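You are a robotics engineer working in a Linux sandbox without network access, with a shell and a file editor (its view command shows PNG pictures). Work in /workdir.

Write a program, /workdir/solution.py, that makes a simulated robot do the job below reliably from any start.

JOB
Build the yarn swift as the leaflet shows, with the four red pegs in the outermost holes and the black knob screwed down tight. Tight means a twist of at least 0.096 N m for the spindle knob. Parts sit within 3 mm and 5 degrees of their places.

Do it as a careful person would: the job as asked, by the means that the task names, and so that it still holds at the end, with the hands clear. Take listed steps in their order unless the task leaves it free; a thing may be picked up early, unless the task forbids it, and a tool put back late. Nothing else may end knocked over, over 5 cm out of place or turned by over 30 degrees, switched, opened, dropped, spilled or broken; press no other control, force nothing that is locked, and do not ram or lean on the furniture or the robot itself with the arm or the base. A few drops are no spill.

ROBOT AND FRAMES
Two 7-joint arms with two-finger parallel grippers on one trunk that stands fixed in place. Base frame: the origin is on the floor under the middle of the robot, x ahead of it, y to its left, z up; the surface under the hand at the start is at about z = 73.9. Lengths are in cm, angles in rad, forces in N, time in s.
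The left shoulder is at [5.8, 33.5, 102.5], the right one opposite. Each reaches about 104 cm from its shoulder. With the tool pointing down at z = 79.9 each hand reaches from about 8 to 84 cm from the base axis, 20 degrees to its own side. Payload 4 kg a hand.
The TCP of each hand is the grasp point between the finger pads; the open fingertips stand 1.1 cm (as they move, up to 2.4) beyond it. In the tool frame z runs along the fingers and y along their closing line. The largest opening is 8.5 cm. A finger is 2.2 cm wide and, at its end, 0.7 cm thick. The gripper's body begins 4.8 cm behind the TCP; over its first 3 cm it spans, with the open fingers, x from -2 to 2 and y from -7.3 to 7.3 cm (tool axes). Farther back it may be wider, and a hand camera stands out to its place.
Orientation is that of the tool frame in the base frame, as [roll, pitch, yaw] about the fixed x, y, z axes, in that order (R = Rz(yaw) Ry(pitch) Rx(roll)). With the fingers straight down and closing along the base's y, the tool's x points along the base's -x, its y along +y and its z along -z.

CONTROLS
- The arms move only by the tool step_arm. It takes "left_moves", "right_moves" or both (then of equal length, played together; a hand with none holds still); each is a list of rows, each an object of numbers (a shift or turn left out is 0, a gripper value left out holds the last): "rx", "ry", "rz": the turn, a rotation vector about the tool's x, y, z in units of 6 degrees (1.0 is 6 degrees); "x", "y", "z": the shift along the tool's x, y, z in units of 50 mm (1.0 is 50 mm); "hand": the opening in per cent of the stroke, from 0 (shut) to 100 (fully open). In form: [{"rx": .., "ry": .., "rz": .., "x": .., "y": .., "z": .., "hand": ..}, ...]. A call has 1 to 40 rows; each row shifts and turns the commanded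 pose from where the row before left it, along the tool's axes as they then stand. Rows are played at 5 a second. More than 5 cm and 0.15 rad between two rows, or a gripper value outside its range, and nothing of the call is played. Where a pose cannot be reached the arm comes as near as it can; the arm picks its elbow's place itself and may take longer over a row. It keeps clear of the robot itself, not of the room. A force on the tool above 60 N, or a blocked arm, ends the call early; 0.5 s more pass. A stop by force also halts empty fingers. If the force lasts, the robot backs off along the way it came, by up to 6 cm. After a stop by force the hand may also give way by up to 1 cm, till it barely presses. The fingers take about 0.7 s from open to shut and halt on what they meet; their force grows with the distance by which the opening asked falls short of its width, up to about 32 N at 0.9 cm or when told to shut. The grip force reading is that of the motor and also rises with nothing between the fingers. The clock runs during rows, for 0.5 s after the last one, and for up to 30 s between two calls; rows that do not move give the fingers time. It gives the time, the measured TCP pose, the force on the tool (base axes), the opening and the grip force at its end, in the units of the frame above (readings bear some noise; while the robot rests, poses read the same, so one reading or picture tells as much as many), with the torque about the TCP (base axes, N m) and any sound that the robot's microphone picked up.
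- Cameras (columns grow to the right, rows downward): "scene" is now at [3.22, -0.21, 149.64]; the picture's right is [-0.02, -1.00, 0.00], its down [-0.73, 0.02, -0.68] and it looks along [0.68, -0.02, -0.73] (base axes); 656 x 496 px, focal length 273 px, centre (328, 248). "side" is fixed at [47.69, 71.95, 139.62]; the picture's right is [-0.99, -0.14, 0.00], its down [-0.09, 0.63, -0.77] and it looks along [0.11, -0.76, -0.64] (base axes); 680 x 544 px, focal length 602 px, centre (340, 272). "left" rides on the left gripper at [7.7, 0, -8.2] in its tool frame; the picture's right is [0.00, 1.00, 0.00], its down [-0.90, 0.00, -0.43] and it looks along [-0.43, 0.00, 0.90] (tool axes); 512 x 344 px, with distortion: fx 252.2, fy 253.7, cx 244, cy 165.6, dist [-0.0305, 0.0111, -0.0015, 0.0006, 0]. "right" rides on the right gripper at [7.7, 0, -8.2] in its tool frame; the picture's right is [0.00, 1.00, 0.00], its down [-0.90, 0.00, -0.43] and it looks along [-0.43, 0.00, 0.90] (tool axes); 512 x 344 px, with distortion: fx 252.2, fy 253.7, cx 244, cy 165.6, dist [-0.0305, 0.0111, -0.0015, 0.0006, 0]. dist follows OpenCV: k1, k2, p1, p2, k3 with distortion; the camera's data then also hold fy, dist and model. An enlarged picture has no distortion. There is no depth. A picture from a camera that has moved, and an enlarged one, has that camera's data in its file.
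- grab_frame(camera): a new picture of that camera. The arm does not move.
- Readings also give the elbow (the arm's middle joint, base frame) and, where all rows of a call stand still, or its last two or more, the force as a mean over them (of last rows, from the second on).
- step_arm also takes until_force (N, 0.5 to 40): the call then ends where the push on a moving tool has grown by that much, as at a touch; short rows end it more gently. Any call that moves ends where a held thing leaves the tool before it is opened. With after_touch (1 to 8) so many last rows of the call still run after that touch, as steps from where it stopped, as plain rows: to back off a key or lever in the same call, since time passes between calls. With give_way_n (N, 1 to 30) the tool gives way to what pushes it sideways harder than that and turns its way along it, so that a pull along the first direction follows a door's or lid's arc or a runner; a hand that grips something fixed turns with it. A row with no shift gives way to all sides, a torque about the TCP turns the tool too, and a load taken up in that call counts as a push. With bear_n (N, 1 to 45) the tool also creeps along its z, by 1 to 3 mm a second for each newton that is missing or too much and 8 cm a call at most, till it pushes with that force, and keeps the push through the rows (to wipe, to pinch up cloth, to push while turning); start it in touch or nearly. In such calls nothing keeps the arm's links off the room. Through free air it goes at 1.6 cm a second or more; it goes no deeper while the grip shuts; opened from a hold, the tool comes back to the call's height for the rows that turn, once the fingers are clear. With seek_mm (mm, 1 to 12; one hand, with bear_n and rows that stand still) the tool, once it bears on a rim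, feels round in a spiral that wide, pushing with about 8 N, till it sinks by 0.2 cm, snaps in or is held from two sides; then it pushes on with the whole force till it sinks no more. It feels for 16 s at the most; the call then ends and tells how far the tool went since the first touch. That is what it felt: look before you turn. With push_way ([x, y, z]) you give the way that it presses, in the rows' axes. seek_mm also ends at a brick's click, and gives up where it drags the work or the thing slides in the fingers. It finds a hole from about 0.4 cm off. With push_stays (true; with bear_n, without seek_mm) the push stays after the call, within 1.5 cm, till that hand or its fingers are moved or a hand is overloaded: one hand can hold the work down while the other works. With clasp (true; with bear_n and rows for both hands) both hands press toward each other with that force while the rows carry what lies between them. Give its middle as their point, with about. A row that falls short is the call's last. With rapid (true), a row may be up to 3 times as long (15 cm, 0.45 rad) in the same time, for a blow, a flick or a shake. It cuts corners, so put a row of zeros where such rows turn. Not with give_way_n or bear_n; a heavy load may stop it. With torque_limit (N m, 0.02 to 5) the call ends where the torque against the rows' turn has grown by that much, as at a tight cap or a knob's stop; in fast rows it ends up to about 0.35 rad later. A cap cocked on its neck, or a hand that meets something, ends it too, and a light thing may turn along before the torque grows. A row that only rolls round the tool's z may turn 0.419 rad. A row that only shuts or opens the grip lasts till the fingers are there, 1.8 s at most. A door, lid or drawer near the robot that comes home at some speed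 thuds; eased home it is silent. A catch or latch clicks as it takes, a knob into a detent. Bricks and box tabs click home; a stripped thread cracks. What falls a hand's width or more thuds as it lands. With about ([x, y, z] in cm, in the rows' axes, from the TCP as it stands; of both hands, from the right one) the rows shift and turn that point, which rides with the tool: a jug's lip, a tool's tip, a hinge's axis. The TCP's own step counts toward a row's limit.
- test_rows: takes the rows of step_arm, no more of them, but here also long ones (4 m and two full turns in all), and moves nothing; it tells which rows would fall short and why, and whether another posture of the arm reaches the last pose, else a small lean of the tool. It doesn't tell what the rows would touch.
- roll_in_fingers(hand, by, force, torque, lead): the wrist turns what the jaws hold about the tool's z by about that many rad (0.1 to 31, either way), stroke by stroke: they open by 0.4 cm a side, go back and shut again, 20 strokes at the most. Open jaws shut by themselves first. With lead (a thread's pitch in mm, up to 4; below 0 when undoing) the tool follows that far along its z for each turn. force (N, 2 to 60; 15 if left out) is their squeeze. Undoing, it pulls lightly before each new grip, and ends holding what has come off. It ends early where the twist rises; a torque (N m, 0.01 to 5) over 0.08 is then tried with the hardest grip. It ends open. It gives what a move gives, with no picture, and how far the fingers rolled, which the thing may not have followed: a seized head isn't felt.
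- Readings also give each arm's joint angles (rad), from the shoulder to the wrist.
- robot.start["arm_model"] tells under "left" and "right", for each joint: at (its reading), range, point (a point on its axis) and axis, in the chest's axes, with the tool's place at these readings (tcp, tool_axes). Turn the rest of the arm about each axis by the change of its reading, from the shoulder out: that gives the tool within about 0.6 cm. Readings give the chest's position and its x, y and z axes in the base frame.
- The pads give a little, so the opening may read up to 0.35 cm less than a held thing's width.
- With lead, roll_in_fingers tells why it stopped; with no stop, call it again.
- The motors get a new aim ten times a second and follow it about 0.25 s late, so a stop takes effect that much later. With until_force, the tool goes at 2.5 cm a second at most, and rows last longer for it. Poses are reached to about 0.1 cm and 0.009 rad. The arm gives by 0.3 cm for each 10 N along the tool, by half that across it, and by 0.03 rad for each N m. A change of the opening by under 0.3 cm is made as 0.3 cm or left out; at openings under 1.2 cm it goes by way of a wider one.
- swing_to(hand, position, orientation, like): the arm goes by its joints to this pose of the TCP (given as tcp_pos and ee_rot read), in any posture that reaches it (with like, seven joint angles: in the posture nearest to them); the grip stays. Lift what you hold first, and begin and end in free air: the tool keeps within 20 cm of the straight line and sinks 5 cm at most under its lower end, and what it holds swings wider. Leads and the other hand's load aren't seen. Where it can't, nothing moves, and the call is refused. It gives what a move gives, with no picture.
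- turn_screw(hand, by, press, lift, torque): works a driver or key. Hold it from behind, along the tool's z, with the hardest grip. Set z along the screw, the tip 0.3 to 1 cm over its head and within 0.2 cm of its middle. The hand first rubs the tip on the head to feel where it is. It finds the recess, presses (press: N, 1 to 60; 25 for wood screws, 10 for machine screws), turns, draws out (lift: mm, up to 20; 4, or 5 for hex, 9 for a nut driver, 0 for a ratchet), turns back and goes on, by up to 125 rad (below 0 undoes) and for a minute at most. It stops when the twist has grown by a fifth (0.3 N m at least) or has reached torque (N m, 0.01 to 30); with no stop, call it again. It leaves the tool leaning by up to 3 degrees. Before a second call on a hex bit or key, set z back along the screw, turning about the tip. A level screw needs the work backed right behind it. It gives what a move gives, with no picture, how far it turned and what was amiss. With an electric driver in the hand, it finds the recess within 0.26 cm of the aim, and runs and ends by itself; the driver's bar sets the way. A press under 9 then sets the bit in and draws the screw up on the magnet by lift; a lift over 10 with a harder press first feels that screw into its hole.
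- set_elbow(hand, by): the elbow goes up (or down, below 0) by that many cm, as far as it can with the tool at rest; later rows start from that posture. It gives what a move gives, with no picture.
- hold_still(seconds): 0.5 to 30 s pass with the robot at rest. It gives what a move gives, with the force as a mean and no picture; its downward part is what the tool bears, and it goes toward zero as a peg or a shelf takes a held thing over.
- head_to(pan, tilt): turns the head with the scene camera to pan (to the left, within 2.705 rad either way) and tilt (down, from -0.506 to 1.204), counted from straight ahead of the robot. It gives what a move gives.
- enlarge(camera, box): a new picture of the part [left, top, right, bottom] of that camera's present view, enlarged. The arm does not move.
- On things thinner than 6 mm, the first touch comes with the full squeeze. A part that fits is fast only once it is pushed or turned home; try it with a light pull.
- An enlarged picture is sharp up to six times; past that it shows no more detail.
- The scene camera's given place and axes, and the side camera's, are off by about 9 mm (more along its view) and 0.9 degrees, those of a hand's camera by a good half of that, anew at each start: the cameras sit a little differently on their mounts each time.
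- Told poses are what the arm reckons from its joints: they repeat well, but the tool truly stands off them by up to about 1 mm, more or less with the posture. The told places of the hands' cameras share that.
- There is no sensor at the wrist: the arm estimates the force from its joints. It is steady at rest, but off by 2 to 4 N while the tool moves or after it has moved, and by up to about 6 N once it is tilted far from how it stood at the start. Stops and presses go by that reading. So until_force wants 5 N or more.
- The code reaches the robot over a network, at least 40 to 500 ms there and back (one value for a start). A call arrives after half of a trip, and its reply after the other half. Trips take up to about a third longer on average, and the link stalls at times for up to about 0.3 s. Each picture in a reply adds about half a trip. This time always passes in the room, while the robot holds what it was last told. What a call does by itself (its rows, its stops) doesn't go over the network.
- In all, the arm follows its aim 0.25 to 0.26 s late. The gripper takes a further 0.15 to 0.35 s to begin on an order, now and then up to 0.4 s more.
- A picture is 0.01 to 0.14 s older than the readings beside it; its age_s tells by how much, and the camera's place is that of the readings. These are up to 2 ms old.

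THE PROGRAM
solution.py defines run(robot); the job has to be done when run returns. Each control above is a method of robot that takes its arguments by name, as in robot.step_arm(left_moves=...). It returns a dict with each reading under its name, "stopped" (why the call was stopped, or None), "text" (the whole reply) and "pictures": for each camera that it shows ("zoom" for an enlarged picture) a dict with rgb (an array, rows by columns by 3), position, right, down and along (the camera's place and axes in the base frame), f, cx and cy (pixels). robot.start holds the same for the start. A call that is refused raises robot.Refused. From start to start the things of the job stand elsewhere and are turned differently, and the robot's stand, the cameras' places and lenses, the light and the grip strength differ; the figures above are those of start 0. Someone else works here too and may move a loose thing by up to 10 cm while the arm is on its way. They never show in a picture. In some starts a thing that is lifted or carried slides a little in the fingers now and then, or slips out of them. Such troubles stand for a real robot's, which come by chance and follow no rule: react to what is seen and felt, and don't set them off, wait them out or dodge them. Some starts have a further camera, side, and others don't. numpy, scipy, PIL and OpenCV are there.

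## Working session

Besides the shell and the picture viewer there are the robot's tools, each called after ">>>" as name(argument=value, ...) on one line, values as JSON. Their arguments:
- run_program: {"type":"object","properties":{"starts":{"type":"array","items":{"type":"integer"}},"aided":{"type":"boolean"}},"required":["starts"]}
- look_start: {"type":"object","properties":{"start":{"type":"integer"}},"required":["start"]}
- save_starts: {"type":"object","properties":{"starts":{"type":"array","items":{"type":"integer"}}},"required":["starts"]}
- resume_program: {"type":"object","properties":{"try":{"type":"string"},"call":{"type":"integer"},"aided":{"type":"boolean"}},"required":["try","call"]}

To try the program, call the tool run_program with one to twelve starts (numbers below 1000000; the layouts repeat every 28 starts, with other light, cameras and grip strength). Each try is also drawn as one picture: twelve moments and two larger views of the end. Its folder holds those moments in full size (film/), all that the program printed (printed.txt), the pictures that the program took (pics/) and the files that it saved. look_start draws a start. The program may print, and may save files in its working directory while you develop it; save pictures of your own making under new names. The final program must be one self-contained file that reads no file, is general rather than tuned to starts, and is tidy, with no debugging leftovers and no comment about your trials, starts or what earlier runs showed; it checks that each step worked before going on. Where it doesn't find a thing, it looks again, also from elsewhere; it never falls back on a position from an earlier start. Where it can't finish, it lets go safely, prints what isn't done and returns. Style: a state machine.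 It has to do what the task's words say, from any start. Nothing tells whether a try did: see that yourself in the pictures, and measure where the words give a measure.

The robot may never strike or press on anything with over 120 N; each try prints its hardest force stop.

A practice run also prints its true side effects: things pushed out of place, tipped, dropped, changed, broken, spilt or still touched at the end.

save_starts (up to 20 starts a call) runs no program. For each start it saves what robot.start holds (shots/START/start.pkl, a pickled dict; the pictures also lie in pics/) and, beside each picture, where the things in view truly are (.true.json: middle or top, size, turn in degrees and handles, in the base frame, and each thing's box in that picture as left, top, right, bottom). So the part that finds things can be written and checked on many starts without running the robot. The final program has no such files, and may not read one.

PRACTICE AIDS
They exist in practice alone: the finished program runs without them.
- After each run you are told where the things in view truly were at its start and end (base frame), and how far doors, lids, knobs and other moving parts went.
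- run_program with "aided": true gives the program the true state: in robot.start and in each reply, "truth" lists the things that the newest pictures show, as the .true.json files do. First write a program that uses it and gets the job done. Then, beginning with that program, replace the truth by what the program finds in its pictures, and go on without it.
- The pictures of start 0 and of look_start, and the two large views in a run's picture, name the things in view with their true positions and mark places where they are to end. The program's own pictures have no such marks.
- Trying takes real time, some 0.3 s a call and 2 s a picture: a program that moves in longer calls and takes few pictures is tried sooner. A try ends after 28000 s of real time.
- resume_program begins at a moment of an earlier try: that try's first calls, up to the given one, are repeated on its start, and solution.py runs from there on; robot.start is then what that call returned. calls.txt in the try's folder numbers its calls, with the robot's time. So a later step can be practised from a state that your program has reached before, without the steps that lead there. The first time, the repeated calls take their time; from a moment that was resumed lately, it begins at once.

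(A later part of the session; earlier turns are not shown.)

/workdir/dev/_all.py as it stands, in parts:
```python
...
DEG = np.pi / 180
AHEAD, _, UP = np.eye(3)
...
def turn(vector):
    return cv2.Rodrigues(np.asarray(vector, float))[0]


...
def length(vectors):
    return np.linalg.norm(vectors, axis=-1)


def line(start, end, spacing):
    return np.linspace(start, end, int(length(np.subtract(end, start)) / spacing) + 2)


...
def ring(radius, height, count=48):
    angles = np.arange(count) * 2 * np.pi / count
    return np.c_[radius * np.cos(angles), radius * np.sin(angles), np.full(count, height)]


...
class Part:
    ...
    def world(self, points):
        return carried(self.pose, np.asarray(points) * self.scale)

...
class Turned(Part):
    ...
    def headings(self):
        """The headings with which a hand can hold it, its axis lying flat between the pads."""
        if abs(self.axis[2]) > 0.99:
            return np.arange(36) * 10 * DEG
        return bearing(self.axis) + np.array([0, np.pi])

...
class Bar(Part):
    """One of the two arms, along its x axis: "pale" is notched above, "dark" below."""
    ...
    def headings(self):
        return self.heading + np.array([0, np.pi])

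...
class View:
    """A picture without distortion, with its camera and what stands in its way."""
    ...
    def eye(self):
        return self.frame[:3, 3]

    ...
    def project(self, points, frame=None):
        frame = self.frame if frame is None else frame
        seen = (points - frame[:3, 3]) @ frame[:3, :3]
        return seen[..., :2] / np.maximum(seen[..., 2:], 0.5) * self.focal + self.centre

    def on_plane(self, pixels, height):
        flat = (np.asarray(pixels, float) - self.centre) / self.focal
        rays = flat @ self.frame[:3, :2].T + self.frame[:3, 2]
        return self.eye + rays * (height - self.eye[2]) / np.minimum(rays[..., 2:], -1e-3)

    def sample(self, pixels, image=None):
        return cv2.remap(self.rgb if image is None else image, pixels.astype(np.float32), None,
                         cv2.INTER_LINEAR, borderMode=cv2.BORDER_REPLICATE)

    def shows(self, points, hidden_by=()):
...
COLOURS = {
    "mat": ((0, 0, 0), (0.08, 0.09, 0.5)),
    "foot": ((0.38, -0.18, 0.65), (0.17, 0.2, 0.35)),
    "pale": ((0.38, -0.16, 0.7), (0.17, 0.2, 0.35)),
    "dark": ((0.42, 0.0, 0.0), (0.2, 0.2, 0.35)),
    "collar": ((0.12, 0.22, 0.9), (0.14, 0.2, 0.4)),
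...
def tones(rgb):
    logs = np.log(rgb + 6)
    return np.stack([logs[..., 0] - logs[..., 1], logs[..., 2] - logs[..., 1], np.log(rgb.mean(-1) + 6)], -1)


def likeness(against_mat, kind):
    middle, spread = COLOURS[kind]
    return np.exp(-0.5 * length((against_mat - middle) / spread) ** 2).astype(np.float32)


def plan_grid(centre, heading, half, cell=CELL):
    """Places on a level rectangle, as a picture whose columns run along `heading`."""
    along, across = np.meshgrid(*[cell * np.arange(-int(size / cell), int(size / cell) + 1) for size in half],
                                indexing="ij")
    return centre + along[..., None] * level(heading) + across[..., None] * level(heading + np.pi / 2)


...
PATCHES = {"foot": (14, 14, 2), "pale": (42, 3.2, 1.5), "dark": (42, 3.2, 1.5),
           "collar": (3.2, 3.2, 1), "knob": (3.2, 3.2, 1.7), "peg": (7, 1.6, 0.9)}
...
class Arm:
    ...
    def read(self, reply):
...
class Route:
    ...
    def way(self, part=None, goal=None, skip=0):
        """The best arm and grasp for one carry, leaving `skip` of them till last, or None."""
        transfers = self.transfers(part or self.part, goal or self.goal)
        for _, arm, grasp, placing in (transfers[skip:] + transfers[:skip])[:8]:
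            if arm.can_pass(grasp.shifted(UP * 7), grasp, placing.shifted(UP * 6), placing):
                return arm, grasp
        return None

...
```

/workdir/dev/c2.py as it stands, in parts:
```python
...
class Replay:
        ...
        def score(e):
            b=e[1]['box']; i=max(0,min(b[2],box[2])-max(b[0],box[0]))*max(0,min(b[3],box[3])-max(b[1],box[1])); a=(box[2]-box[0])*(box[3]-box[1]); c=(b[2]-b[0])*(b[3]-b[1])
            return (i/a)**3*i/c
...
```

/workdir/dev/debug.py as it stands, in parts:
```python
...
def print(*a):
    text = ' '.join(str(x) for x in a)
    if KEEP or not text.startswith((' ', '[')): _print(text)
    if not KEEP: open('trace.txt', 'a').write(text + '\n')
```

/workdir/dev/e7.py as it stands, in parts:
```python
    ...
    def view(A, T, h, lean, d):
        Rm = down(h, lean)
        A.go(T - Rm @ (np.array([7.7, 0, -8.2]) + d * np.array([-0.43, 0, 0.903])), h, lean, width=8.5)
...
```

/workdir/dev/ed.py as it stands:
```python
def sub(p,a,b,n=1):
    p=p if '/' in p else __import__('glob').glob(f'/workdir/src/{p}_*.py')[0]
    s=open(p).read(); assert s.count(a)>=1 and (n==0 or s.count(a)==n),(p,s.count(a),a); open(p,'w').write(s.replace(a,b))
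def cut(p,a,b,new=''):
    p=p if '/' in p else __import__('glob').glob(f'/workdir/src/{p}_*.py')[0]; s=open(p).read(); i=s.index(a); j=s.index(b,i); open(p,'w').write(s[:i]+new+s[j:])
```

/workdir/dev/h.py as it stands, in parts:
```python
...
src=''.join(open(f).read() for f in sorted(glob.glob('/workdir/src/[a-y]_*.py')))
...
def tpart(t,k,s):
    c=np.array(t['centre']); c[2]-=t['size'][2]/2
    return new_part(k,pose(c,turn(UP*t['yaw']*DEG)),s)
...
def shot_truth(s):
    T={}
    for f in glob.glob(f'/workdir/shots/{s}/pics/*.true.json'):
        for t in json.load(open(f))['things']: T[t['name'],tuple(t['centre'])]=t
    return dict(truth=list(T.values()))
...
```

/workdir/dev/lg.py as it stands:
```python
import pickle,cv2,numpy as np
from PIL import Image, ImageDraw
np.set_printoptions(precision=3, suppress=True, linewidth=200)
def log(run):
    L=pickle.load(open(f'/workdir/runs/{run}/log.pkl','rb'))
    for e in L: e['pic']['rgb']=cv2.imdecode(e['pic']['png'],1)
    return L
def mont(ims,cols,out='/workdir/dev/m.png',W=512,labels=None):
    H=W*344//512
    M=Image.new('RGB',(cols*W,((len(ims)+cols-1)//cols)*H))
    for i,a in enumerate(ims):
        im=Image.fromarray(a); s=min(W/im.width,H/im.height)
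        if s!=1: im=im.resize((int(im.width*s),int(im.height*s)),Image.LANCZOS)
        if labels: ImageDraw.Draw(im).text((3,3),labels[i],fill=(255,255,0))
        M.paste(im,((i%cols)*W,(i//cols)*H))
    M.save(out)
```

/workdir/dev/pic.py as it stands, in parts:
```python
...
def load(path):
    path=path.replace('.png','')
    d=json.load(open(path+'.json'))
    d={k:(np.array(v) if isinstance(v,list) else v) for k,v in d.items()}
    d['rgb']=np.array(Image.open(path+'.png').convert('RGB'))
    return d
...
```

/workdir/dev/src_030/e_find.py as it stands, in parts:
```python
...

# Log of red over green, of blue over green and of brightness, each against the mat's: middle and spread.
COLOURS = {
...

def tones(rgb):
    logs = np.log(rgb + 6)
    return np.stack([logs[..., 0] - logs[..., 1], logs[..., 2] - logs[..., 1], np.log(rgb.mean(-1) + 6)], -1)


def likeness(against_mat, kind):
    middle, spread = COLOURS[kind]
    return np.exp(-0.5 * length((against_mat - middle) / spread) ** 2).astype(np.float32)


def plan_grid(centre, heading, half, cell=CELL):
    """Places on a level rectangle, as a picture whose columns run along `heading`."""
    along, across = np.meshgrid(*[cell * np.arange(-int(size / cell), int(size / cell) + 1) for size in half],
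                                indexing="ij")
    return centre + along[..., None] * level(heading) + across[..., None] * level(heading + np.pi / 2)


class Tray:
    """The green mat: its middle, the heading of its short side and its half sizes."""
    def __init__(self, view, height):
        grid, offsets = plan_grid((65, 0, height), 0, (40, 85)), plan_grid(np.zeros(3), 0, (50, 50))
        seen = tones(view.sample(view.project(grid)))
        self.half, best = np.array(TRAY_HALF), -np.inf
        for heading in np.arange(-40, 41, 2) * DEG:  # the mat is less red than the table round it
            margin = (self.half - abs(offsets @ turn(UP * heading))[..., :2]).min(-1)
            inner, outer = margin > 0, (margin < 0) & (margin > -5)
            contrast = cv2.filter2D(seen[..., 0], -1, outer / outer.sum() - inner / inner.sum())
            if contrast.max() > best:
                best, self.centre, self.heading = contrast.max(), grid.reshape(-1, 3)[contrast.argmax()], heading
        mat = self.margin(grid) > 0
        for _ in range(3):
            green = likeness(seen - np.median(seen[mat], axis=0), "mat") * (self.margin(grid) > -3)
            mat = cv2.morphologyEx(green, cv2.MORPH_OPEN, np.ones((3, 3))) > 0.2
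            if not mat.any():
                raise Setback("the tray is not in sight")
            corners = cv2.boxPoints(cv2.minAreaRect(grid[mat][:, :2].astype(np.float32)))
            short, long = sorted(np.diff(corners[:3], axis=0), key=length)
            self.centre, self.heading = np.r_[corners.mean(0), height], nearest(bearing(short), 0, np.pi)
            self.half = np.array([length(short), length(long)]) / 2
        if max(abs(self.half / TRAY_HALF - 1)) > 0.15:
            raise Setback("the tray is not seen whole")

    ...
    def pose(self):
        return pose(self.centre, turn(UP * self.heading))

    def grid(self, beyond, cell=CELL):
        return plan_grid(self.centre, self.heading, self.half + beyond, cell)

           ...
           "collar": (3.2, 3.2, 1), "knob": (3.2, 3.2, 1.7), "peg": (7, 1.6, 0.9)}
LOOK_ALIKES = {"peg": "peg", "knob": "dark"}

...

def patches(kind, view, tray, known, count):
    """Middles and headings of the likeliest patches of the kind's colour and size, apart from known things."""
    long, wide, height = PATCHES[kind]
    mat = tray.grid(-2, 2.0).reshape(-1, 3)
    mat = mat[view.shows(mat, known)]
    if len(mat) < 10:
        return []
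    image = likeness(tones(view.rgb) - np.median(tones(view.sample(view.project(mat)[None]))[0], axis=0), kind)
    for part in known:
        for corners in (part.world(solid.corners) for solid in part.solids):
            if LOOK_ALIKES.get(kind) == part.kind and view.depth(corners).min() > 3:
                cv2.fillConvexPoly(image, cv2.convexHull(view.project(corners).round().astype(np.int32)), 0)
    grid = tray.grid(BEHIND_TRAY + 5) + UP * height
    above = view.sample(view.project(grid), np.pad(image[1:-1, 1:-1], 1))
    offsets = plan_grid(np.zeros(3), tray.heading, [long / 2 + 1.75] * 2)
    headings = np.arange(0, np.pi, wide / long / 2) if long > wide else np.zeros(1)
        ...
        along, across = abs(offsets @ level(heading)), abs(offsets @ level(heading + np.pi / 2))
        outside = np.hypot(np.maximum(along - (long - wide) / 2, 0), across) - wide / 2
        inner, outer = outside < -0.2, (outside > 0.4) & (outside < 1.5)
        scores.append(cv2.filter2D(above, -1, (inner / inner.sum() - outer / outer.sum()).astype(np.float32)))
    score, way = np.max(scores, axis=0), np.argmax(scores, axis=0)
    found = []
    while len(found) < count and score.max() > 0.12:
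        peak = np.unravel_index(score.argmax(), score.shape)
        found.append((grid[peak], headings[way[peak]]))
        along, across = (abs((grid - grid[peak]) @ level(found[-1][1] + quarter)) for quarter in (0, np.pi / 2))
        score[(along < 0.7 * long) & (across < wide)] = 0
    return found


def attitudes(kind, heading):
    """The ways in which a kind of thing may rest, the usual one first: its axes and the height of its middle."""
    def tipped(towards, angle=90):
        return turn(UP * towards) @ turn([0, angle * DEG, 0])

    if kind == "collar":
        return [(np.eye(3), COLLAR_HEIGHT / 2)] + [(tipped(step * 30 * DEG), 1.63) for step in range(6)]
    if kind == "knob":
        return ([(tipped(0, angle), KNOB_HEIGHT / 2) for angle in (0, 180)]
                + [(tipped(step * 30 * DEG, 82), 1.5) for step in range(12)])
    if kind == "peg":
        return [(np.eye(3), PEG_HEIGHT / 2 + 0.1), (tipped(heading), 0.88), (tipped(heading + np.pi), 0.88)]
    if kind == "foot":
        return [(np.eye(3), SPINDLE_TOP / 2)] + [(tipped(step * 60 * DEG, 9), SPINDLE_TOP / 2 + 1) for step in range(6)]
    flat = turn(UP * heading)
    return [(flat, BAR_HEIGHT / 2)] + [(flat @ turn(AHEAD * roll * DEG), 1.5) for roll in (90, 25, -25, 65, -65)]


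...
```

```bash
cd /workdir; ls shots | wc -l; ls shots/56 shots/56/pics; python3 -c "
import json
d=json.load(open('shots/56/pics/000_scene.true.json'))
for t in d['things'][:14]: print(t)
"; df -h /workdir | tail -1
```

```text
120
shots/56:
pics
start.pkl

shots/56/pics:
000_left.json
000_left.png
000_left.true.json
000_right.json
000_right.png
000_right.true.json
000_scene.json
000_scene.png
000_scene.true.json
000_side.json
000_side.png
000_side.true.json
{'name': 'swift foot', 'centre': [67.4, -1.4, 78.0], 'size': [14.3, 14.3, 7.0], 'yaw': -96.0, 'tilt': 0, 'foot_top_z': [74.5, 81.5], 'box': [322, 264, 366, 301]}
{'name': 'bearing collar', 'centre': [60.8, -29.8, 75.3], 'size': [3.2, 3.1, 1.5], 'yaw': -61.0, 'tilt': 0, 'foot_top_z': [74.5, 76.0], 'box': [429, 296, 441, 307]}
{'name': 'pale swift arm', 'centre': [50.0, 12.4, 75.4], 'size': [42.1, 3.1, 1.7], 'yaw': 82.0, 'tilt': 0, 'foot_top_z': [74.5, 76.2], 'box': [224, 310, 369, 345]}
{'name': 'dark swift arm', 'centre': [53.6, -18.7, 75.4], 'size': [42.1, 3.1, 1.7], 'yaw': -96.0, 'tilt': 0, 'foot_top_z': [74.5, 76.2], 'box': [331, 306, 479, 336]}
{'name': 'red swift peg', 'centre': [68.8, 33.0, 79.0], 'size': [1.8, 1.8, 8.6], 'yaw': -96.0, 'tilt': 0, 'foot_top_z': [74.7, 83.3], 'box': [234, 258, 243, 277]}
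{'name': 'red swift peg', 'centre': [74.5, 32.4, 79.0], 'size': [1.8, 1.8, 8.6], 'yaw': -96.0, 'tilt': 0, 'foot_top_z': [74.7, 83.3], 'box': [243, 247, 249, 264]}
{'name': 'red swift peg', 'centre': [68.2, 27.3, 79.0], 'size': [1.8, 1.8, 8.6], 'yaw': -96.0, 'tilt': 0, 'foot_top_z': [74.7, 83.3], 'box': [251, 260, 260, 279]}
{'name': 'red swift peg', 'centre': [73.9, 26.7, 79.0], 'size': [1.8, 1.8, 8.6], 'yaw': -96.0, 'tilt': 0, 'foot_top_z': [74.7, 83.3], 'box': [257, 248, 265, 266]}
{'name': 'spindle knob', 'centre': [58.3, -34.8, 75.9], 'size': [3.2, 3.2, 2.9], 'yaw': -104.0, 'tilt': 0, 'foot_top_z': [74.5, 77.4], 'box': [449, 301, 461, 313]}
{'name': 'green project tray', 'centre': [61.4, -0.8, 74.9], 'size': [82.2, 31.5, 2.0], 'yaw': -96.0, 'tilt': 0, 'foot_top_z': [73.9, 75.9], 'box': [196, 252, 490, 366]}
/dev/vda        252G   22G   60G  27% /
```

```bash
cd /workdir && cat > dev/col.py <<'E'
exec(open('/workdir/dev/h.py').read())
out=[]
for s in sorted(map(int,os.listdir('/workdir/shots'))):
    st=pickle.load(open(f'/workdir/shots/{s}/start.pkl','rb')); T=shot_truth(s)['truth']
    sc=[t for t in T if 'swift arm' in t['name']][0]['size'][0]/42
    tray=[t for t in T if 'tray' in t['name']][0]
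    for cam in ('scene','left','right'):
        p=st['pictures'][cam]; v=View(p,types.SimpleNamespace(name=cam,error=np.eye(4),hidden_by=[]))
        g=plan_grid(np.r_[tray['centre'][:2],tray['foot_top_z'][0]+0.6],tray['yaw']*DEG,(38,13),1.0).reshape(-1,3); g=g[v.shows(g)]
        if len(g)<200: continue
        c=v.sample(v.project(g)[None])[0]; t_=tones(c); green=(t_[:,0]<np.percentile(t_[:,0],60))&(t_[:,1]<-0.05)
        if green.sum()<50: continue
        mat=np.median(c[green],axis=0)
        for t in json.load(open(f'/workdir/shots/{s}/pics/000_{cam}.true.json'))['things']:
            k=[k for k in PATCHES if k in t['name'] and ('swift' in t['name'] or 'bearing' in t['name'] or 'spindle' in t['name'])]
            if not k: continue
            k=k[0]; P=tpart(t,k,sc); px=v.project(P.shape); b=np.array(t['box'],float); pb=np.r_[px.min(0),px.max(0)]
            if abs((b[2:]-b[:2])-(pb[2:]-pb[:2])).max()>(6 if k in('pale','dark') else 3): continue
            off=(b[:2]+b[2:]-pb[:2]-pb[2:])/2
            loc={'foot':ring(4,2.2,20),'collar':ring(1.0,1.5,12),'knob':ring(0.5,2.5,8),'peg':line((0,0,3),(0,0,7.5),0.5)}.get(k,line((-20,0,1.7),(20,0,1.7),0.7))
            rgb=np.median(v.sample((v.project(P.world(loc))+off)[None])[0],axis=0)
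            out.append(dict(s=s,cam=cam,k=k,rgb=rgb,mat=mat))
pickle.dump(out,open('/workdir/dev/col.pkl','wb'))
E
python3 dev/col.py; python3 - <<'E'
exec(open('/workdir/dev/h.py').read()); np.set_printoptions(precision=2)
O=pickle.load(open('/workdir/dev/col.pkl','rb'))
for k in PATCHES:
    S=[o for o in O if o['k']==k]; D=np.array([tones(o['rgb'])-tones(o['mat']) for o in S]); L=likeness(D,k)
    print(k,len(S),'mean',D.mean(0),'sd',D.std(0),'model',COLOURS[k],'like pct',np.percentile(L,[0,1,5,25,50]))
    for i in np.argsort(L)[:7]: print('    ',S[i]['s'],S[i]['cam'],S[i]['rgb'].round(),S[i]['mat'].round(),D[i],round(float(L[i]),2))
E
```

```text
Traceback (most recent call last):
  File "/workdir/dev/col.py", line 17, in <module>
    k=k[0]; P=tpart(t,k,sc); px=v.project(P.shape); b=np.array(t['box'],float); pb=np.r_[px.min(0),px.max(0)]
                                                               ~^^^^^^^
KeyError: 'box'
Traceback (most recent call last):
  File "<stdin>", line 2, in <module>
FileNotFoundError: [Errno 2] No such file or directory: '/workdir/dev/col.pkl'
```

```bash
cd /workdir && sed -i "s/if not k: continue/if not k or 'box' not in t: continue/" dev/col.py && python3 dev/col.py; cat > dev/col2.py <<'E'
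exec(open('/workdir/dev/h.py').read()); np.set_printoptions(precision=2)
O=pickle.load(open('/workdir/dev/col.pkl','rb'))
for k in PATCHES:
    S=[o for o in O if o['k']==k]; D=np.array([tones(o['rgb'])-tones(o['mat']) for o in S]); L=likeness(D,k)
    print(k,len(S),'mean',np.median(D,0),'sd',1.48*np.median(abs(D-np.median(D,0)),0),'model',COLOURS[k],'like pct',np.percentile(L,[0,1,5,25,50]))
    for i in np.argsort(L)[:9]: print('    ',S[i]['s'],S[i]['cam'],S[i]['rgb'].round(),S[i]['mat'].round(),D[i],round(float(L[i]),2))
E
python3 dev/col2.py
```

```text
Traceback (most recent call last):
  File "/workdir/dev/col.py", line 6, in <module>
    tray=[t for t in T if 'tray' in t['name']][0]
         ~~~~~~~~~~~~~~~~~~~~~~~~~~~~~~~~~~~~~^^^
IndexError: list index out of range
Traceback (most recent call last):
  File "/workdir/dev/col2.py", line 2, in <module>
    O=pickle.load(open('/workdir/dev/col.pkl','rb'))
                  ~~~~^^^^^^^^^^^^^^^^^^^^^^^^^^^^^
FileNotFoundError: [Errno 2] No such file or directory: '/workdir/dev/col.pkl'
```

```bash
cd /workdir && sed -i "s/    tray=\[t for t in T if 'tray' in t\['name'\]\]\[0\]/    tray=next((t for t in T if 'project tray' in t['name']),None)\n    if not tray: print('no tray',s); continue/" dev/col.py && python3 dev/col.py && python3 dev/col2.py
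```

```text
no tray 9
no tray 15
no tray 19
no tray 37
no tray 40
no tray 41
no tray 69
no tray 71
no tray 75
no tray 96
no tray 121
no tray 124
no tray 125
no tray 129
no tray 131
no tray 152
no tray 153
foot 212 mean [ 0.37 -0.1   0.53] sd [0.07 0.08 0.11] model ((0.38, -0.18, 0.65), (0.17, 0.2, 0.35)) like pct [0.   0.   0.15 0.64 0.76]
     47 left [37. 32. 27.] [103. 127.  93.] [ 0.34  0.17 -1.09] 0.0
     102 left [52. 47. 46.] [ 91. 103.  89.] [ 0.2   0.12 -0.6 ] 0.0
     74 right [90. 88. 84.] [140. 155. 122.] [ 0.12  0.18 -0.44] 0.0
     157 left [75. 75. 76.] [101. 130. 104.] [ 0.24  0.23 -0.37] 0.0
     13 left [72. 62. 63.] [100. 107.  90.] [ 0.2   0.18 -0.38] 0.0
     100 right [84. 79. 70.] [108. 123.  89.] [ 0.17  0.19 -0.29] 0.0
     159 right [143. 133. 124.] [155. 166. 146.] [ 0.13  0.05 -0.15] 0.01
     18 left [80. 68. 54.] [77. 89. 61.] [ 0.28  0.13 -0.11] 0.02
     99 scene [254. 254. 233.] [144. 160. 129.] [0.1  0.12 0.52] 0.08
pale 133 mean [ 0.38 -0.12  0.52] sd [0.07 0.08 0.09] model ((0.38, -0.16, 0.7), (0.17, 0.2, 0.35)) like pct [0.2  0.27 0.42 0.64 0.74]
     67 scene [253. 230. 161.] [152. 155. 128.] [ 0.12 -0.16  0.38] 0.2
     99 scene [254. 240. 194.] [144. 160. 129.] [ 0.15 -0.    0.45] 0.23
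     158 scene [250. 222. 142.] [155. 179. 130.] [ 0.25 -0.13  0.27] 0.35
     3 left [254. 254. 193.] [129. 162. 119.] [0.23 0.03 0.52] 0.37
     159 left [242. 207. 176.] [124. 133. 112.] [0.21 0.01 0.51] 0.37
     70 scene [238. 219. 138.] [130. 145. 107.] [ 0.18 -0.16  0.43] 0.38
     159 scene [251. 242. 185.] [138. 166. 134.] [ 0.22 -0.05  0.42] 0.4
     70 left [254. 244. 156.] [132. 155. 115.] [ 0.19 -0.15  0.47] 0.44
     34 scene [248. 192.  93.] [101. 115.  84.] [ 0.37 -0.4   0.55] 0.44
dark 157 mean [ 0.42  0.06 -0.01] sd [0.06 0.08 0.12] model ((0.42, 0.0, 0.0), (0.2, 0.2, 0.35)) like pct [0.26 0.43 0.55 0.78 0.86]
     68 scene [98. 90. 94.] [ 95. 101.  88.] [ 0.13  0.16 -0.01] 0.26
     149 scene [118. 113.  95.] [101. 116.  88.] [0.17 0.1  0.06] 0.4
     12 scene [109. 106.  91.] [77. 97. 72.] [0.24 0.14 0.21] 0.45
     101 scene [129. 110. 101.] [100. 118.  88.] [0.3  0.19 0.1 ] 0.51
     127 scene [126. 106.  92.] [81. 95. 71.] [0.31 0.13 0.25] 0.53
     97 scene [120. 114. 107.] [106. 132. 104.] [0.26 0.16 0.  ] 0.53
     33 right [157. 105.  93.] [108. 130.  96.] [0.56 0.18 0.06] 0.53
     114 scene [117.  84.  80.] [ 89. 104.  78.] [0.45 0.22 0.03] 0.53
     103 right [91. 70. 56.] [105. 122.  91.] [ 0.38  0.07 -0.36] 0.55
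collar 193 mean [0.15 0.2  0.81] sd [0.04 0.05 0.18] model ((0.12, 0.22, 0.9), (0.14, 0.2, 0.4)) like pct [0.12 0.18 0.45 0.73 0.85]
     158 left [161. 185. 148.] [136. 170. 126.] [0.09 0.08 0.13] 0.12
     158 right [254. 255. 253.] [212. 253. 193.] [0.17 0.26 0.14] 0.15
     36 left [146. 160. 125.] [107. 138.  98.] [0.15 0.09 0.22] 0.18
     155 right [254. 254. 253.] [196. 207. 189.] [0.05 0.08 0.25] 0.19
     157 right [254. 254. 254.] [173. 184. 171.] [0.06 0.07 0.36] 0.28
     149 right [230. 219. 227.] [157. 159. 138.] [0.06 0.17 0.38] 0.38
     99 right [226. 243. 240.] [156. 181. 144.] [0.07 0.21 0.38] 0.4
     43 right [244. 244. 242.] [155. 162. 142.] [0.04 0.12 0.45] 0.4
     97 right [246. 243. 238.] [160. 168. 141.] [0.06 0.15 0.43] 0.43
knob 187 mean [ 0.18  0.21 -0.19] sd [0.03 0.04 0.16] model ((0.15, 0.24, -0.3), (0.14, 0.15, 0.7)) like pct [0.35 0.4  0.66 0.82 0.89]
     102 left [127. 132. 125.] [ 91. 103.  89.] [0.08 0.08 0.29] 0.35
     38 left [128. 144. 130.] [ 97. 117.  95.] [0.07 0.1  0.25] 0.4
     47 left [ 87. 102.  81.] [103. 127.  93.] [ 0.04  0.08 -0.17] 0.41
     3 right [104.  93.  88.] [100. 120.  84.] [ 0.29  0.29 -0.06] 0.55
     12 right [174. 169. 171.] [122. 138. 120.] [0.14 0.14 0.29] 0.56
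     156 left [51. 44. 41.] [78. 85. 71.] [ 0.21  0.1  -0.5 ] 0.57
     130 left [77. 83. 71.] [77. 90. 68.] [ 0.08  0.12 -0.02] 0.6
     18 left [38. 40. 31.] [77. 89. 61.] [ 0.1   0.12 -0.66] 0.61
     31 scene [154. 147. 130.] [105. 117.  85.] [0.15 0.18 0.32] 0.62
peg 730 mean [ 1.04 -0.05 -0.32] sd [0.14 0.26 0.16] model ((1.3, 0, -0.2), (0.42, 9, 0.9)) like pct [0.17 0.41 0.52 0.68 0.8 ]
     3 scene [101.  72.  64.] [103. 126.  93.] [ 0.51  0.18 -0.29] 0.17
     13 scene [148.  93.  67.] [ 86. 105.  79.] [ 0.64 -0.03  0.12] 0.27
     57 scene [166.  87.  68.] [139. 147. 113.] [ 0.67  0.01 -0.21] 0.32
     12 scene [95. 58. 45.] [77. 97. 72.] [ 0.67  0.06 -0.2 ] 0.33
     102 scene [93. 50. 39.] [ 92. 106.  93.] [ 0.7  -0.09 -0.44] 0.35
     43 scene [153.  86.  65.] [107. 128. 100.] [ 0.72 -0.03 -0.09] 0.38
     91 scene [140.  79.  47.] [128. 155. 122.] [ 0.73 -0.25 -0.4 ] 0.39
     93 scene [133.  72.  54.] [ 91. 108.  85.] [ 0.74 -0.05 -0.09] 0.4
     97 scene [153.  87.  58.] [106. 132. 104.] [ 0.74 -0.16 -0.13] 0.41
```

```bash
cd /workdir && python3 - <<'E'
exec(open('/workdir/dev/h.py').read()); np.set_printoptions(precision=2)
O=pickle.load(open('/workdir/dev/col.pkl','rb'))
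for k in PATCHES:
  for cams in (('scene',),('left','right')):
    S=[o for o in O if o['k']==k and o['rgb'].max()<248 and o['cam'] in cams]
    if S: print(k,cams,len(S),np.median([o['rgb']/o['mat'] for o in S],0))
rows=[]
for s in sorted(map(int,os.listdir('/workdir/shots'))):
    st=pickle.load(open(f'/workdir/shots/{s}/start.pkl','rb')); r=[s]
    for cam in ('scene','left','right'):
        im=st['pictures'][cam]['rgb'].astype(np.float32); t=tones(im); g=(t[...,0]<-0.03)&(t[...,1]<-0.08)
        if cam=='scene': g[:200]=0; g[400:]=0; g[:,:150]=0; g[:,520:]=0
        g=cv2.erode(g.astype(np.uint8),np.ones((5,5)))>0
        r+=[np.median(im[g][:,1]) if g.sum()>200 else np.nan, np.std((im-cv2.blur(im,(3,3)))[g][:,1]) if g.sum()>200 else np.nan]
    rows.append(r)
R=np.array(rows)
for c,n in ((1,'scene'),(3,'left'),(5,'right')):
    ok=R[~np.isnan(R[:,c])]; o=ok[np.argsort(ok[:,c])]; print(n,'dark',[(int(a[0]),int(a[c])) for a in o[:6]],'bright',[(int(a[0]),int(a[c])) for a in o[-8:]],'median',np.median(ok[:,c]))
    o=ok[np.argsort(ok[:,c+1])]; print('    noise',[(int(a[0]),round(a[c+1],1)) for a in o[-6:]],np.median(ok[:,c+1]))
print(R[R[:,0]==37])
E
```

```text
foot ('scene',) 75 [2.32 1.55 1.37]
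foot ('left', 'right') 94 [2.29 1.54 1.34]
pale ('scene',) 77 [2.31 1.54 1.33]
pale ('left', 'right') 24 [2.38 1.6  1.43]
dark ('scene',) 103 [1.29 0.83 0.89]
dark ('left', 'right') 54 [1.27 0.8  0.84]
collar ('scene',) 63 [2.51 2.1  2.63]
collar ('left', 'right') 62 [2.36 2.01 2.47]
knob ('scene',) 86 [0.88 0.73 0.9 ]
knob ('left', 'right') 101 [0.85 0.71 0.89]
peg ('scene',) 395 [1.33 0.47 0.43]
peg ('left', 'right') 335 [1.26 0.37 0.34]
scene dark [(7, 83), (85, 84), (40, 85), (8, 85), (1, 86), (17, 86)] bright [(150, 153), (91, 156), (58, 158), (99, 160), (37, 161), (67, 162), (159, 162), (158, 180)] median 117.0
    noise [(75, np.float64(3.9)), (149, np.float64(4.0)), (37, np.float64(4.2)), (56, np.float64(5.9)), (145, np.float64(6.2)), (119, np.float64(6.5))] 1.8637498617172241
left dark [(60, 73), (112, 83), (89, 84), (1, 84), (156, 84), (87, 86)] bright [(99, 140), (10, 141), (116, 144), (70, 154), (97, 156), (3, 163), (145, 167), (158, 167)] median 112.0
    noise [(64, np.float64(1.9)), (72, np.float64(1.9)), (5, np.float64(1.9)), (42, np.float64(1.9)), (148, np.float64(2.0)), (12, np.float64(2.1))] 1.1697617769241333
right dark [(7, 86), (8, 87), (61, 88), (1, 89), (128, 90), (120, 91)] bright [(96, 185), (19, 186), (125, 190), (41, 196), (155, 196), (37, 203), (152, 210), (158, 253)] median 120.5
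    noise [(118, np.float64(2.1)), (37, np.float64(2.2)), (148, np.float64(2.3)), (158, np.float64(2.5)), (125, np.float64(2.7)), (147, np.float64(2.9))] 1.2756036520004272
[[ 37.   161.5    4.18    nan    nan 203.     2.17]]
```

```bash
cd /workdir && python3 - <<'E'
exec(open('/workdir/dev/h.py').read())
ims=[];lb=[]
for s in (158,152,99,119):
    st=pickle.load(open(f'/workdir/shots/{s}/start.pkl','rb'))
    for cam in ('scene','left','right'): ims.append(st['pictures'][cam]['rgb']); lb.append(f'{s} {cam}')
mont(ims,3,W=480,labels=lb)
E
```

```text
(no output)
```

View /workdir/dev/m.png

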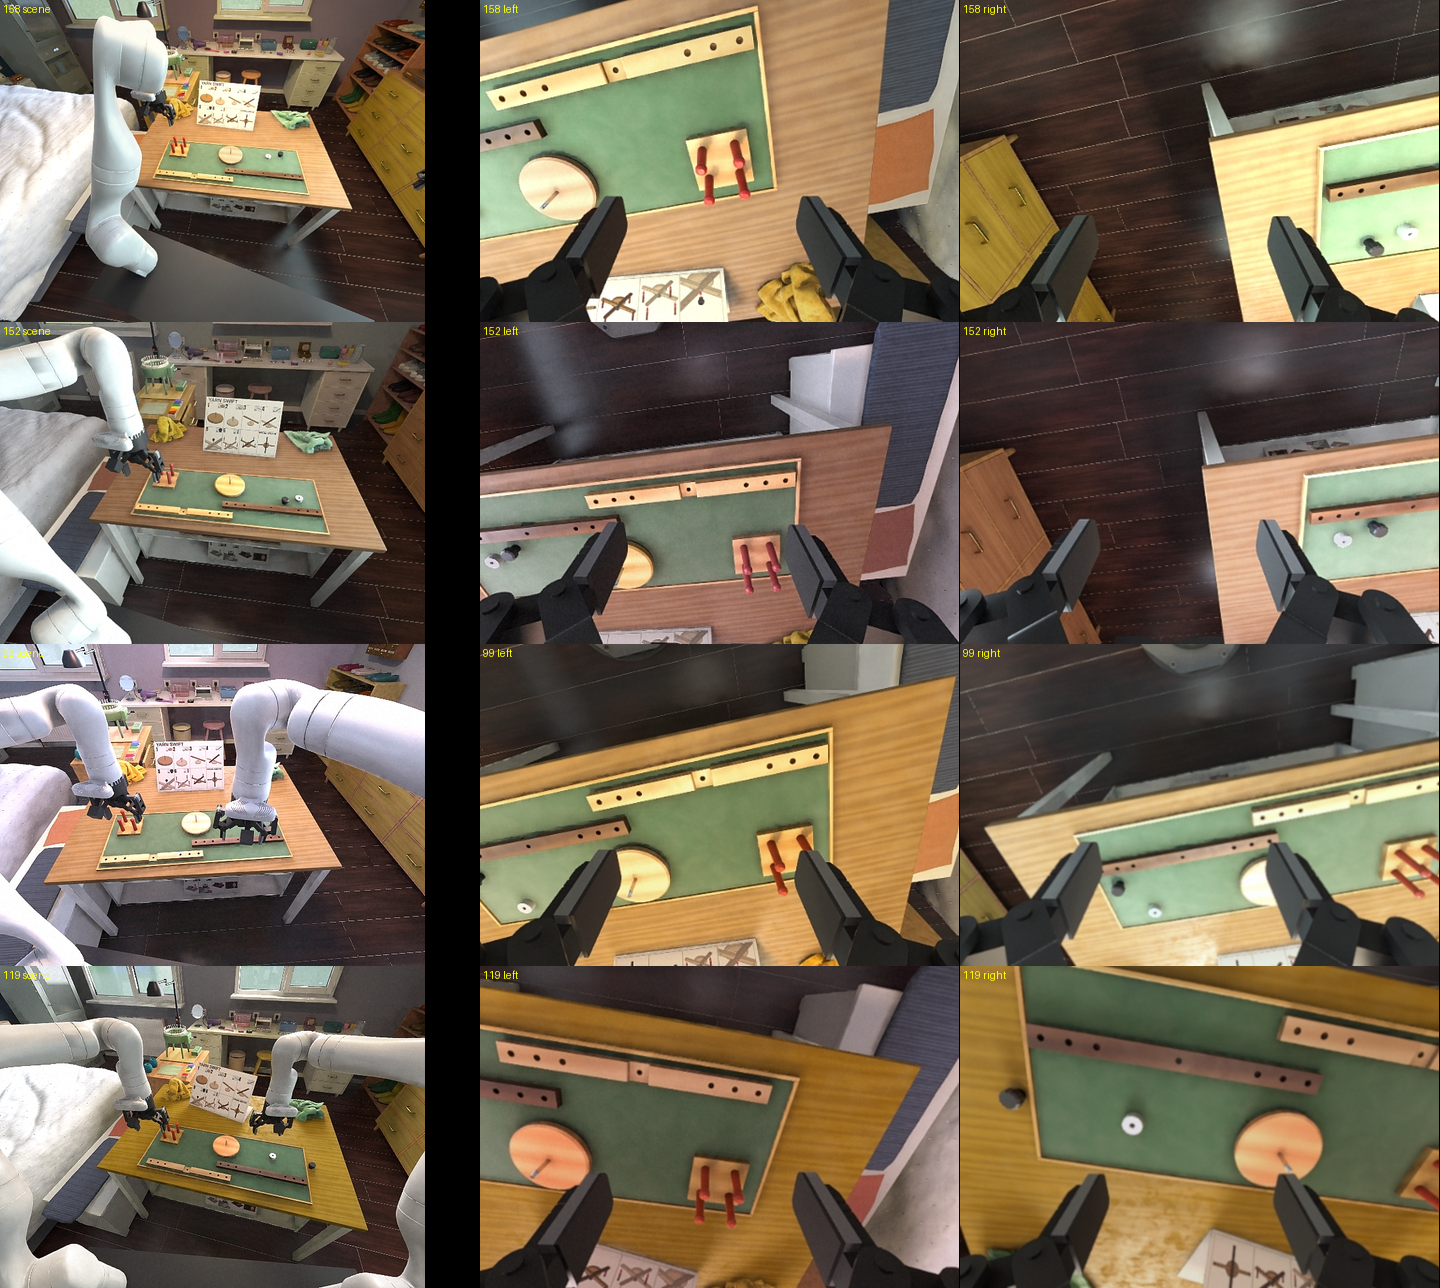

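```bash
cd /workdir && cat dev/ed.py && cat > dev/pt.py <<'E'
"""patch ranks on the first whole head view of each recorded start, and on saved start pictures"""
exec(open('/workdir/dev/h.py').read()); np.set_printoptions(precision=2)
if not os.path.exists('/workdir/dev/wholes.pkl'): W={}
else: W=pickle.load(open('/workdir/dev/wholes.pkl','rb'))
for d in sorted(glob.glob('/workdir/runs/*/log00.pkl')):
    s=int(d.split('/')[-2].split('start')[1].split('_')[0])
    if s in W: continue
    L=pickle.load(open(d,'rb')); i=[k for k,e in enumerate(L) if e[0]=='head_to']
    if i: W[s]=L[i[0]+1][2]['pictures']['zoom']
pickle.dump(W,open('/workdir/dev/wholes.pkl','wb'))
src2=src[src.index('def patches'):src.index('def attitudes')].replace('found.append((grid[peak], headings[way[peak]]))','found.append((grid[peak], headings[way[peak]], score.max()))'); exec(src2)
def test(s,pic):
    T=shot_truth(s)['truth']; v=View(pic,types.SimpleNamespace(error=np.eye(4),hidden_by=[]))
    try: tray=Tray(v,74.5)
    except Setback as x: return f'{s} {x}'
    out=f'{s}'; known=[]
    for k in ('pale','dark','foot','collar','knob','peg'):
        ts=[t for t in T if k in t['name'] and ('swift' in t['name'] or 'bearing' in t['name'] or 'spindle' in t['name'])]
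        P=patches(k,v,tray,known,4); hit=[i for i,p in enumerate(P) if any(length((v.on_plane(v.project(p[0]),t['centre'][2] if k=='peg' else p[0][2])-t['centre'])[:2])<5 for t in ts)]
        miss=[p[2] for i,p in enumerate(P) if i not in hit]
        out+=f' | {k} '+(f"{'' if hit[0]==0 else 'RANK'+str(hit[0])+' '}{P[hit[0]][2]:.2f}" if hit else 'NONE' if ts else '?')+f'/{max(miss,default=0):.2f}'
        if hit and k in('pale','dark'): known.append(Bar(k,pose(P[hit[0]][0]-UP*1.5,turn(UP*P[hit[0]][1])),1.0))
    return out
if len(sys.argv)>1:
    for s in map(int,sys.argv[1:]): print(test(s,pickle.load(open(f'/workdir/shots/{s}/start.pkl','rb'))['pictures']['scene']))
else:
    for s,p in sorted(W.items()): print(test(s,{**p,'rgb':cv2.imdecode(p['png'],1)}))
E
python3 - <<'E'
exec(open('/workdir/dev/ed.py').read())
cut('e','# Log of red over green','def tones','''# Red, green and blue against the mat's; the spread in the logs of red over green, blue over green and brightness.
COLOURS = {
    "mat": ((0.92, 0.92, 0.92), (0.08, 0.09, 0.45)),
    "foot": ((2.33, 1.56, 1.33), (0.17, 0.2, 0.3)),
    "pale": ((2.33, 1.56, 1.33), (0.17, 0.2, 0.3)),
    "dark": ((1.2, 0.77, 0.8), (0.2, 0.2, 0.3)),
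    "collar": ((2.4, 2.05, 2.55), (0.14, 0.2, 0.35)),
    "knob": ((0.72, 0.6, 0.77), (0.14, 0.15, 0.65)),
    "peg": ((1.5, 0.38, 0.38), (0.42, 9, 0.85)),
}


''')
cut('e','def likeness','def plan_grid','''def likeness(rgb, mat, kind):
    """How well colours suit a kind of thing, which may be overexposed, in a light that gives the mat this colour."""
    ratios, spread = COLOURS[kind]
    gaps = [length((tones(rgb) - tones(np.minimum(mat * ratios * light, 255))) / spread) for light in (1, 1.2)]
    return np.exp(-0.5 * np.min(gaps, axis=0) ** 2).astype(np.float32)


''')
sub('e','seen = tones(view.sample(view.project(grid)))','seen = view.sample(view.project(grid))')
sub('e','cv2.filter2D(seen[..., 0], -1','cv2.filter2D(tones(seen)[..., 0], -1')
sub('e','likeness(seen - np.median(seen[mat], axis=0), "mat")','likeness(seen, np.median(seen[mat], axis=0), "mat")')
sub('e','likeness(tones(view.rgb) - np.median(tones(view.sample(view.project(mat)[None]))[0], axis=0), kind)','likeness(view.rgb, np.median(view.sample(view.project(mat)[None])[0], axis=0), kind)')
sub('e','{"peg": "peg", "knob": "dark"}','{"peg": "peg", "knob": "dark", "collar": "pale"}')
E
sed -n 1,35p src/e_find.py | tail -28; python3 dev/pt.py
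```

```text
def sub(p,a,b,n=1):
    p=p if '/' in p else __import__('glob').glob(f'/workdir/src/{p}_*.py')[0]
    s=open(p).read(); assert s.count(a)>=1 and (n==0 or s.count(a)==n),(p,s.count(a),a); open(p,'w').write(s.replace(a,b))
def cut(p,a,b,new=''):
    p=p if '/' in p else __import__('glob').glob(f'/workdir/src/{p}_*.py')[0]; s=open(p).read(); i=s.index(a); j=s.index(b,i); open(p,'w').write(s[:i]+new+s[j:])

# Red, green and blue against the mat's; the spread in the logs of red over green, blue over green and brightness.
COLOURS = {
    "mat": ((0.92, 0.92, 0.92), (0.08, 0.09, 0.45)),
    "foot": ((2.33, 1.56, 1.33), (0.17, 0.2, 0.3)),
    "pale": ((2.33, 1.56, 1.33), (0.17, 0.2, 0.3)),
    "dark": ((1.2, 0.77, 0.8), (0.2, 0.2, 0.3)),
    "collar": ((2.4, 2.05, 2.55), (0.14, 0.2, 0.35)),
    "knob": ((0.72, 0.6, 0.77), (0.14, 0.15, 0.65)),
    "peg": ((1.5, 0.38, 0.38), (0.42, 9, 0.85)),
}


def tones(rgb):
    logs = np.log(rgb + 6)
    return np.stack([logs[..., 0] - logs[..., 1], logs[..., 2] - logs[..., 1], np.log(rgb.mean(-1) + 6)], -1)


def likeness(rgb, mat, kind):
    """How well colours suit a kind of thing, which may be overexposed, in a light that gives the mat this colour."""
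    ratios, spread = COLOURS[kind]
    gaps = [length((tones(rgb) - tones(np.minimum(mat * ratios * light, 255))) / spread) for light in (1, 1.2)]
    return np.exp(-0.5 * np.min(gaps, axis=0) ** 2).astype(np.float32)


def plan_grid(centre, heading, half, cell=CELL):
    """Places on a level rectangle, as a picture whose columns run along `heading`."""
    along, across = np.meshgrid(*[cell * np.arange(-int(size / cell), int(size / cell) + 1) for size in half],
0 | pale 0.70/0.42 | dark 0.76/0.25 | foot 0.80/0.34 | collar 0.87/0.64 | knob 0.70/0.55 | peg 0.49/0.00
1 | pale 0.65/0.32 | dark 0.62/0.33 | foot 0.71/0.27 | collar RANK1 0.56/0.59 | knob 0.69/0.57 | peg 0.42/0.00
2 | pale 0.77/0.25 | dark 0.73/0.44 | foot 0.76/0.36 | collar 0.75/0.26 | knob 0.68/0.50 | peg 0.58/0.00
3 | pale 0.70/0.21 | dark 0.78/0.47 | foot 0.60/0.24 | collar 0.90/0.57 | knob 0.72/0.54 | peg 0.50/0.00
4 | pale 0.67/0.18 | dark 0.63/0.48 | foot 0.80/0.31 | collar 0.86/0.25 | knob 0.62/0.42 | peg 0.69/0.00
5 | pale 0.77/0.31 | dark 0.72/0.35 | foot 0.49/0.26 | collar 0.84/0.66 | knob 0.69/0.59 | peg 0.64/0.00
6 | pale 0.84/0.34 | dark 0.80/0.37 | foot 0.71/0.26 | collar 0.88/0.54 | knob 0.70/0.59 | peg 0.63/0.00
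7 | pale 0.78/0.40 | dark 0.79/0.29 | foot 0.64/0.27 | collar 0.88/0.70 | knob 0.72/0.55 | peg 0.48/0.00
8 | pale 0.81/0.32 | dark 0.80/0.24 | foot 0.70/0.40 | collar 0.77/0.46 | knob 0.61/0.39 | peg 0.63/0.00
9 | pale 0.75/0.25 | dark 0.66/0.28 | foot 0.67/0.26 | collar 0.80/0.70 | knob 0.64/0.45 | peg 0.61/0.00
10 | pale 0.81/0.45 | dark 0.75/0.25 | foot 0.70/0.37 | collar 0.76/0.45 | knob 0.62/0.44 | peg 0.43/0.00
11 | pale 0.73/0.31 | dark 0.73/0.25 | foot 0.82/0.35 | collar 0.88/0.78 | knob 0.62/0.60 | peg 0.45/0.00
12 | pale 0.78/0.36 | dark 0.60/0.42 | foot 0.77/0.37 | collar 0.81/0.70 | knob 0.63/0.56 | peg 0.45/0.00
13 | pale 0.73/0.23 | dark 0.71/0.26 | foot 0.71/0.38 | collar 0.86/0.67 | knob 0.68/0.51 | peg 0.63/0.00
14 | pale 0.66/0.31 | dark 0.68/0.27 | foot 0.83/0.38 | collar 0.85/0.58 | knob 0.63/0.52 | peg 0.47/0.00
15 | pale 0.82/0.51 | dark 0.66/0.26 | foot 0.76/0.35 | collar RANK2 0.76/0.79 | knob 0.67/0.40 | peg 0.60/0.00
16 | pale 0.62/0.20 | dark 0.74/0.39 | foot 0.62/0.24 | collar 0.79/0.56 | knob 0.70/0.40 | peg 0.62/0.00
17 | pale 0.56/0.23 | dark 0.66/0.32 | foot 0.74/0.33 | collar 0.85/0.31 | knob 0.56/0.50 | peg 0.64/0.00
18 | pale 0.76/0.19 | dark 0.64/0.33 | foot 0.67/0.28 | collar 0.86/0.68 | knob 0.54/0.43 | peg 0.52/0.00
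19 | pale 0.57/0.25 | dark 0.68/0.36 | foot 0.61/0.21 | collar RANK1 0.64/0.78 | knob 0.81/0.49 | peg 0.61/0.00
28 | pale 0.73/0.26 | dark 0.57/0.52 | foot 0.77/0.28 | collar 0.84/0.61 | knob 0.60/0.51 | peg 0.50/0.00
29 | pale 0.71/0.38 | dark 0.74/0.34 | foot 0.78/0.37 | collar 0.84/0.71 | knob 0.70/0.44 | peg 0.52/0.00
30 | pale 0.80/0.37 | dark 0.74/0.34 | foot 0.58/0.36 | collar RANK1 0.77/0.83 | knob 0.69/0.50 | peg 0.57/0.00
31 | pale 0.81/0.25 | dark 0.75/0.51 | foot 0.56/0.44 | collar 0.88/0.81 | knob 0.56/0.53 | peg 0.52/0.00
32 | pale 0.62/0.19 | dark 0.69/0.25 | foot 0.57/0.39 | collar 0.87/0.44 | knob 0.70/0.52 | peg 0.44/0.00
33 | pale 0.72/0.31 | dark 0.67/0.39 | foot 0.47/0.24 | collar 0.86/0.34 | knob 0.63/0.54 | peg RANK1 0.51/0.52
34 | pale 0.71/0.31 | dark 0.60/0.35 | foot 0.75/0.21 | collar 0.88/0.54 | knob 0.66/0.52 | peg 0.54/0.00
35 | pale 0.72/0.31 | dark 0.78/0.32 | foot 0.66/0.26 | collar 0.88/0.51 | knob 0.83/0.54 | peg 0.55/0.52
36 | pale 0.81/0.24 | dark 0.83/0.31 | foot 0.81/0.30 | collar 0.80/0.27 | knob 0.68/0.54 | peg 0.55/0.00
37 | pale 0.73/0.37 | dark 0.67/0.18 | foot 0.55/0.43 | collar RANK1 0.60/0.64 | knob 0.64/0.38 | peg 0.48/0.00
38 | pale 0.81/0.21 | dark 0.79/0.42 | foot 0.74/0.20 | collar 0.80/0.38 | knob 0.66/0.52 | peg 0.45/0.00
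39 | pale 0.79/0.31 | dark 0.77/0.28 | foot 0.75/0.27 | collar 0.88/0.27 | knob 0.63/0.48 | peg 0.66/0.00
40 | pale 0.76/0.41 | dark 0.67/0.38 | foot 0.76/0.33 | collar 0.71/0.60 | knob 0.65/0.43 | peg 0.38/0.00
41 | pale 0.63/0.26 | dark 0.71/0.31 | foot 0.51/0.23 | collar 0.73/0.57 | knob 0.64/0.55 | peg RANK1 0.49/0.52
42 | pale 0.81/0.38 | dark 0.79/0.40 | foot 0.74/0.25 | collar 0.82/0.50 | knob 0.67/0.40 | peg 0.70/0.00
43 | pale 0.76/0.49 | dark 0.67/0.23 | foot 0.69/0.38 | collar 0.74/0.66 | knob 0.58/0.45 | peg 0.38/0.00
44 | pale 0.55/0.36 | dark 0.71/0.39 | foot 0.63/0.41 | collar 0.85/0.60 | knob 0.66/0.46 | peg 0.66/0.00
45 | pale 0.78/0.23 | dark 0.80/0.38 | foot 0.50/0.16 | collar 0.77/0.40 | knob 0.61/0.53 | peg 0.61/0.00
46 | pale 0.74/0.26 | dark 0.71/0.33 | foot 0.76/0.35 | collar 0.85/0.79 | knob RANK1 0.58/0.64 | peg 0.56/0.00
47 | pale 0.76/0.27 | dark 0.77/0.28 | foot 0.68/0.20 | collar 0.74/0.44 | knob 0.80/0.48 | peg 0.67/0.00
```

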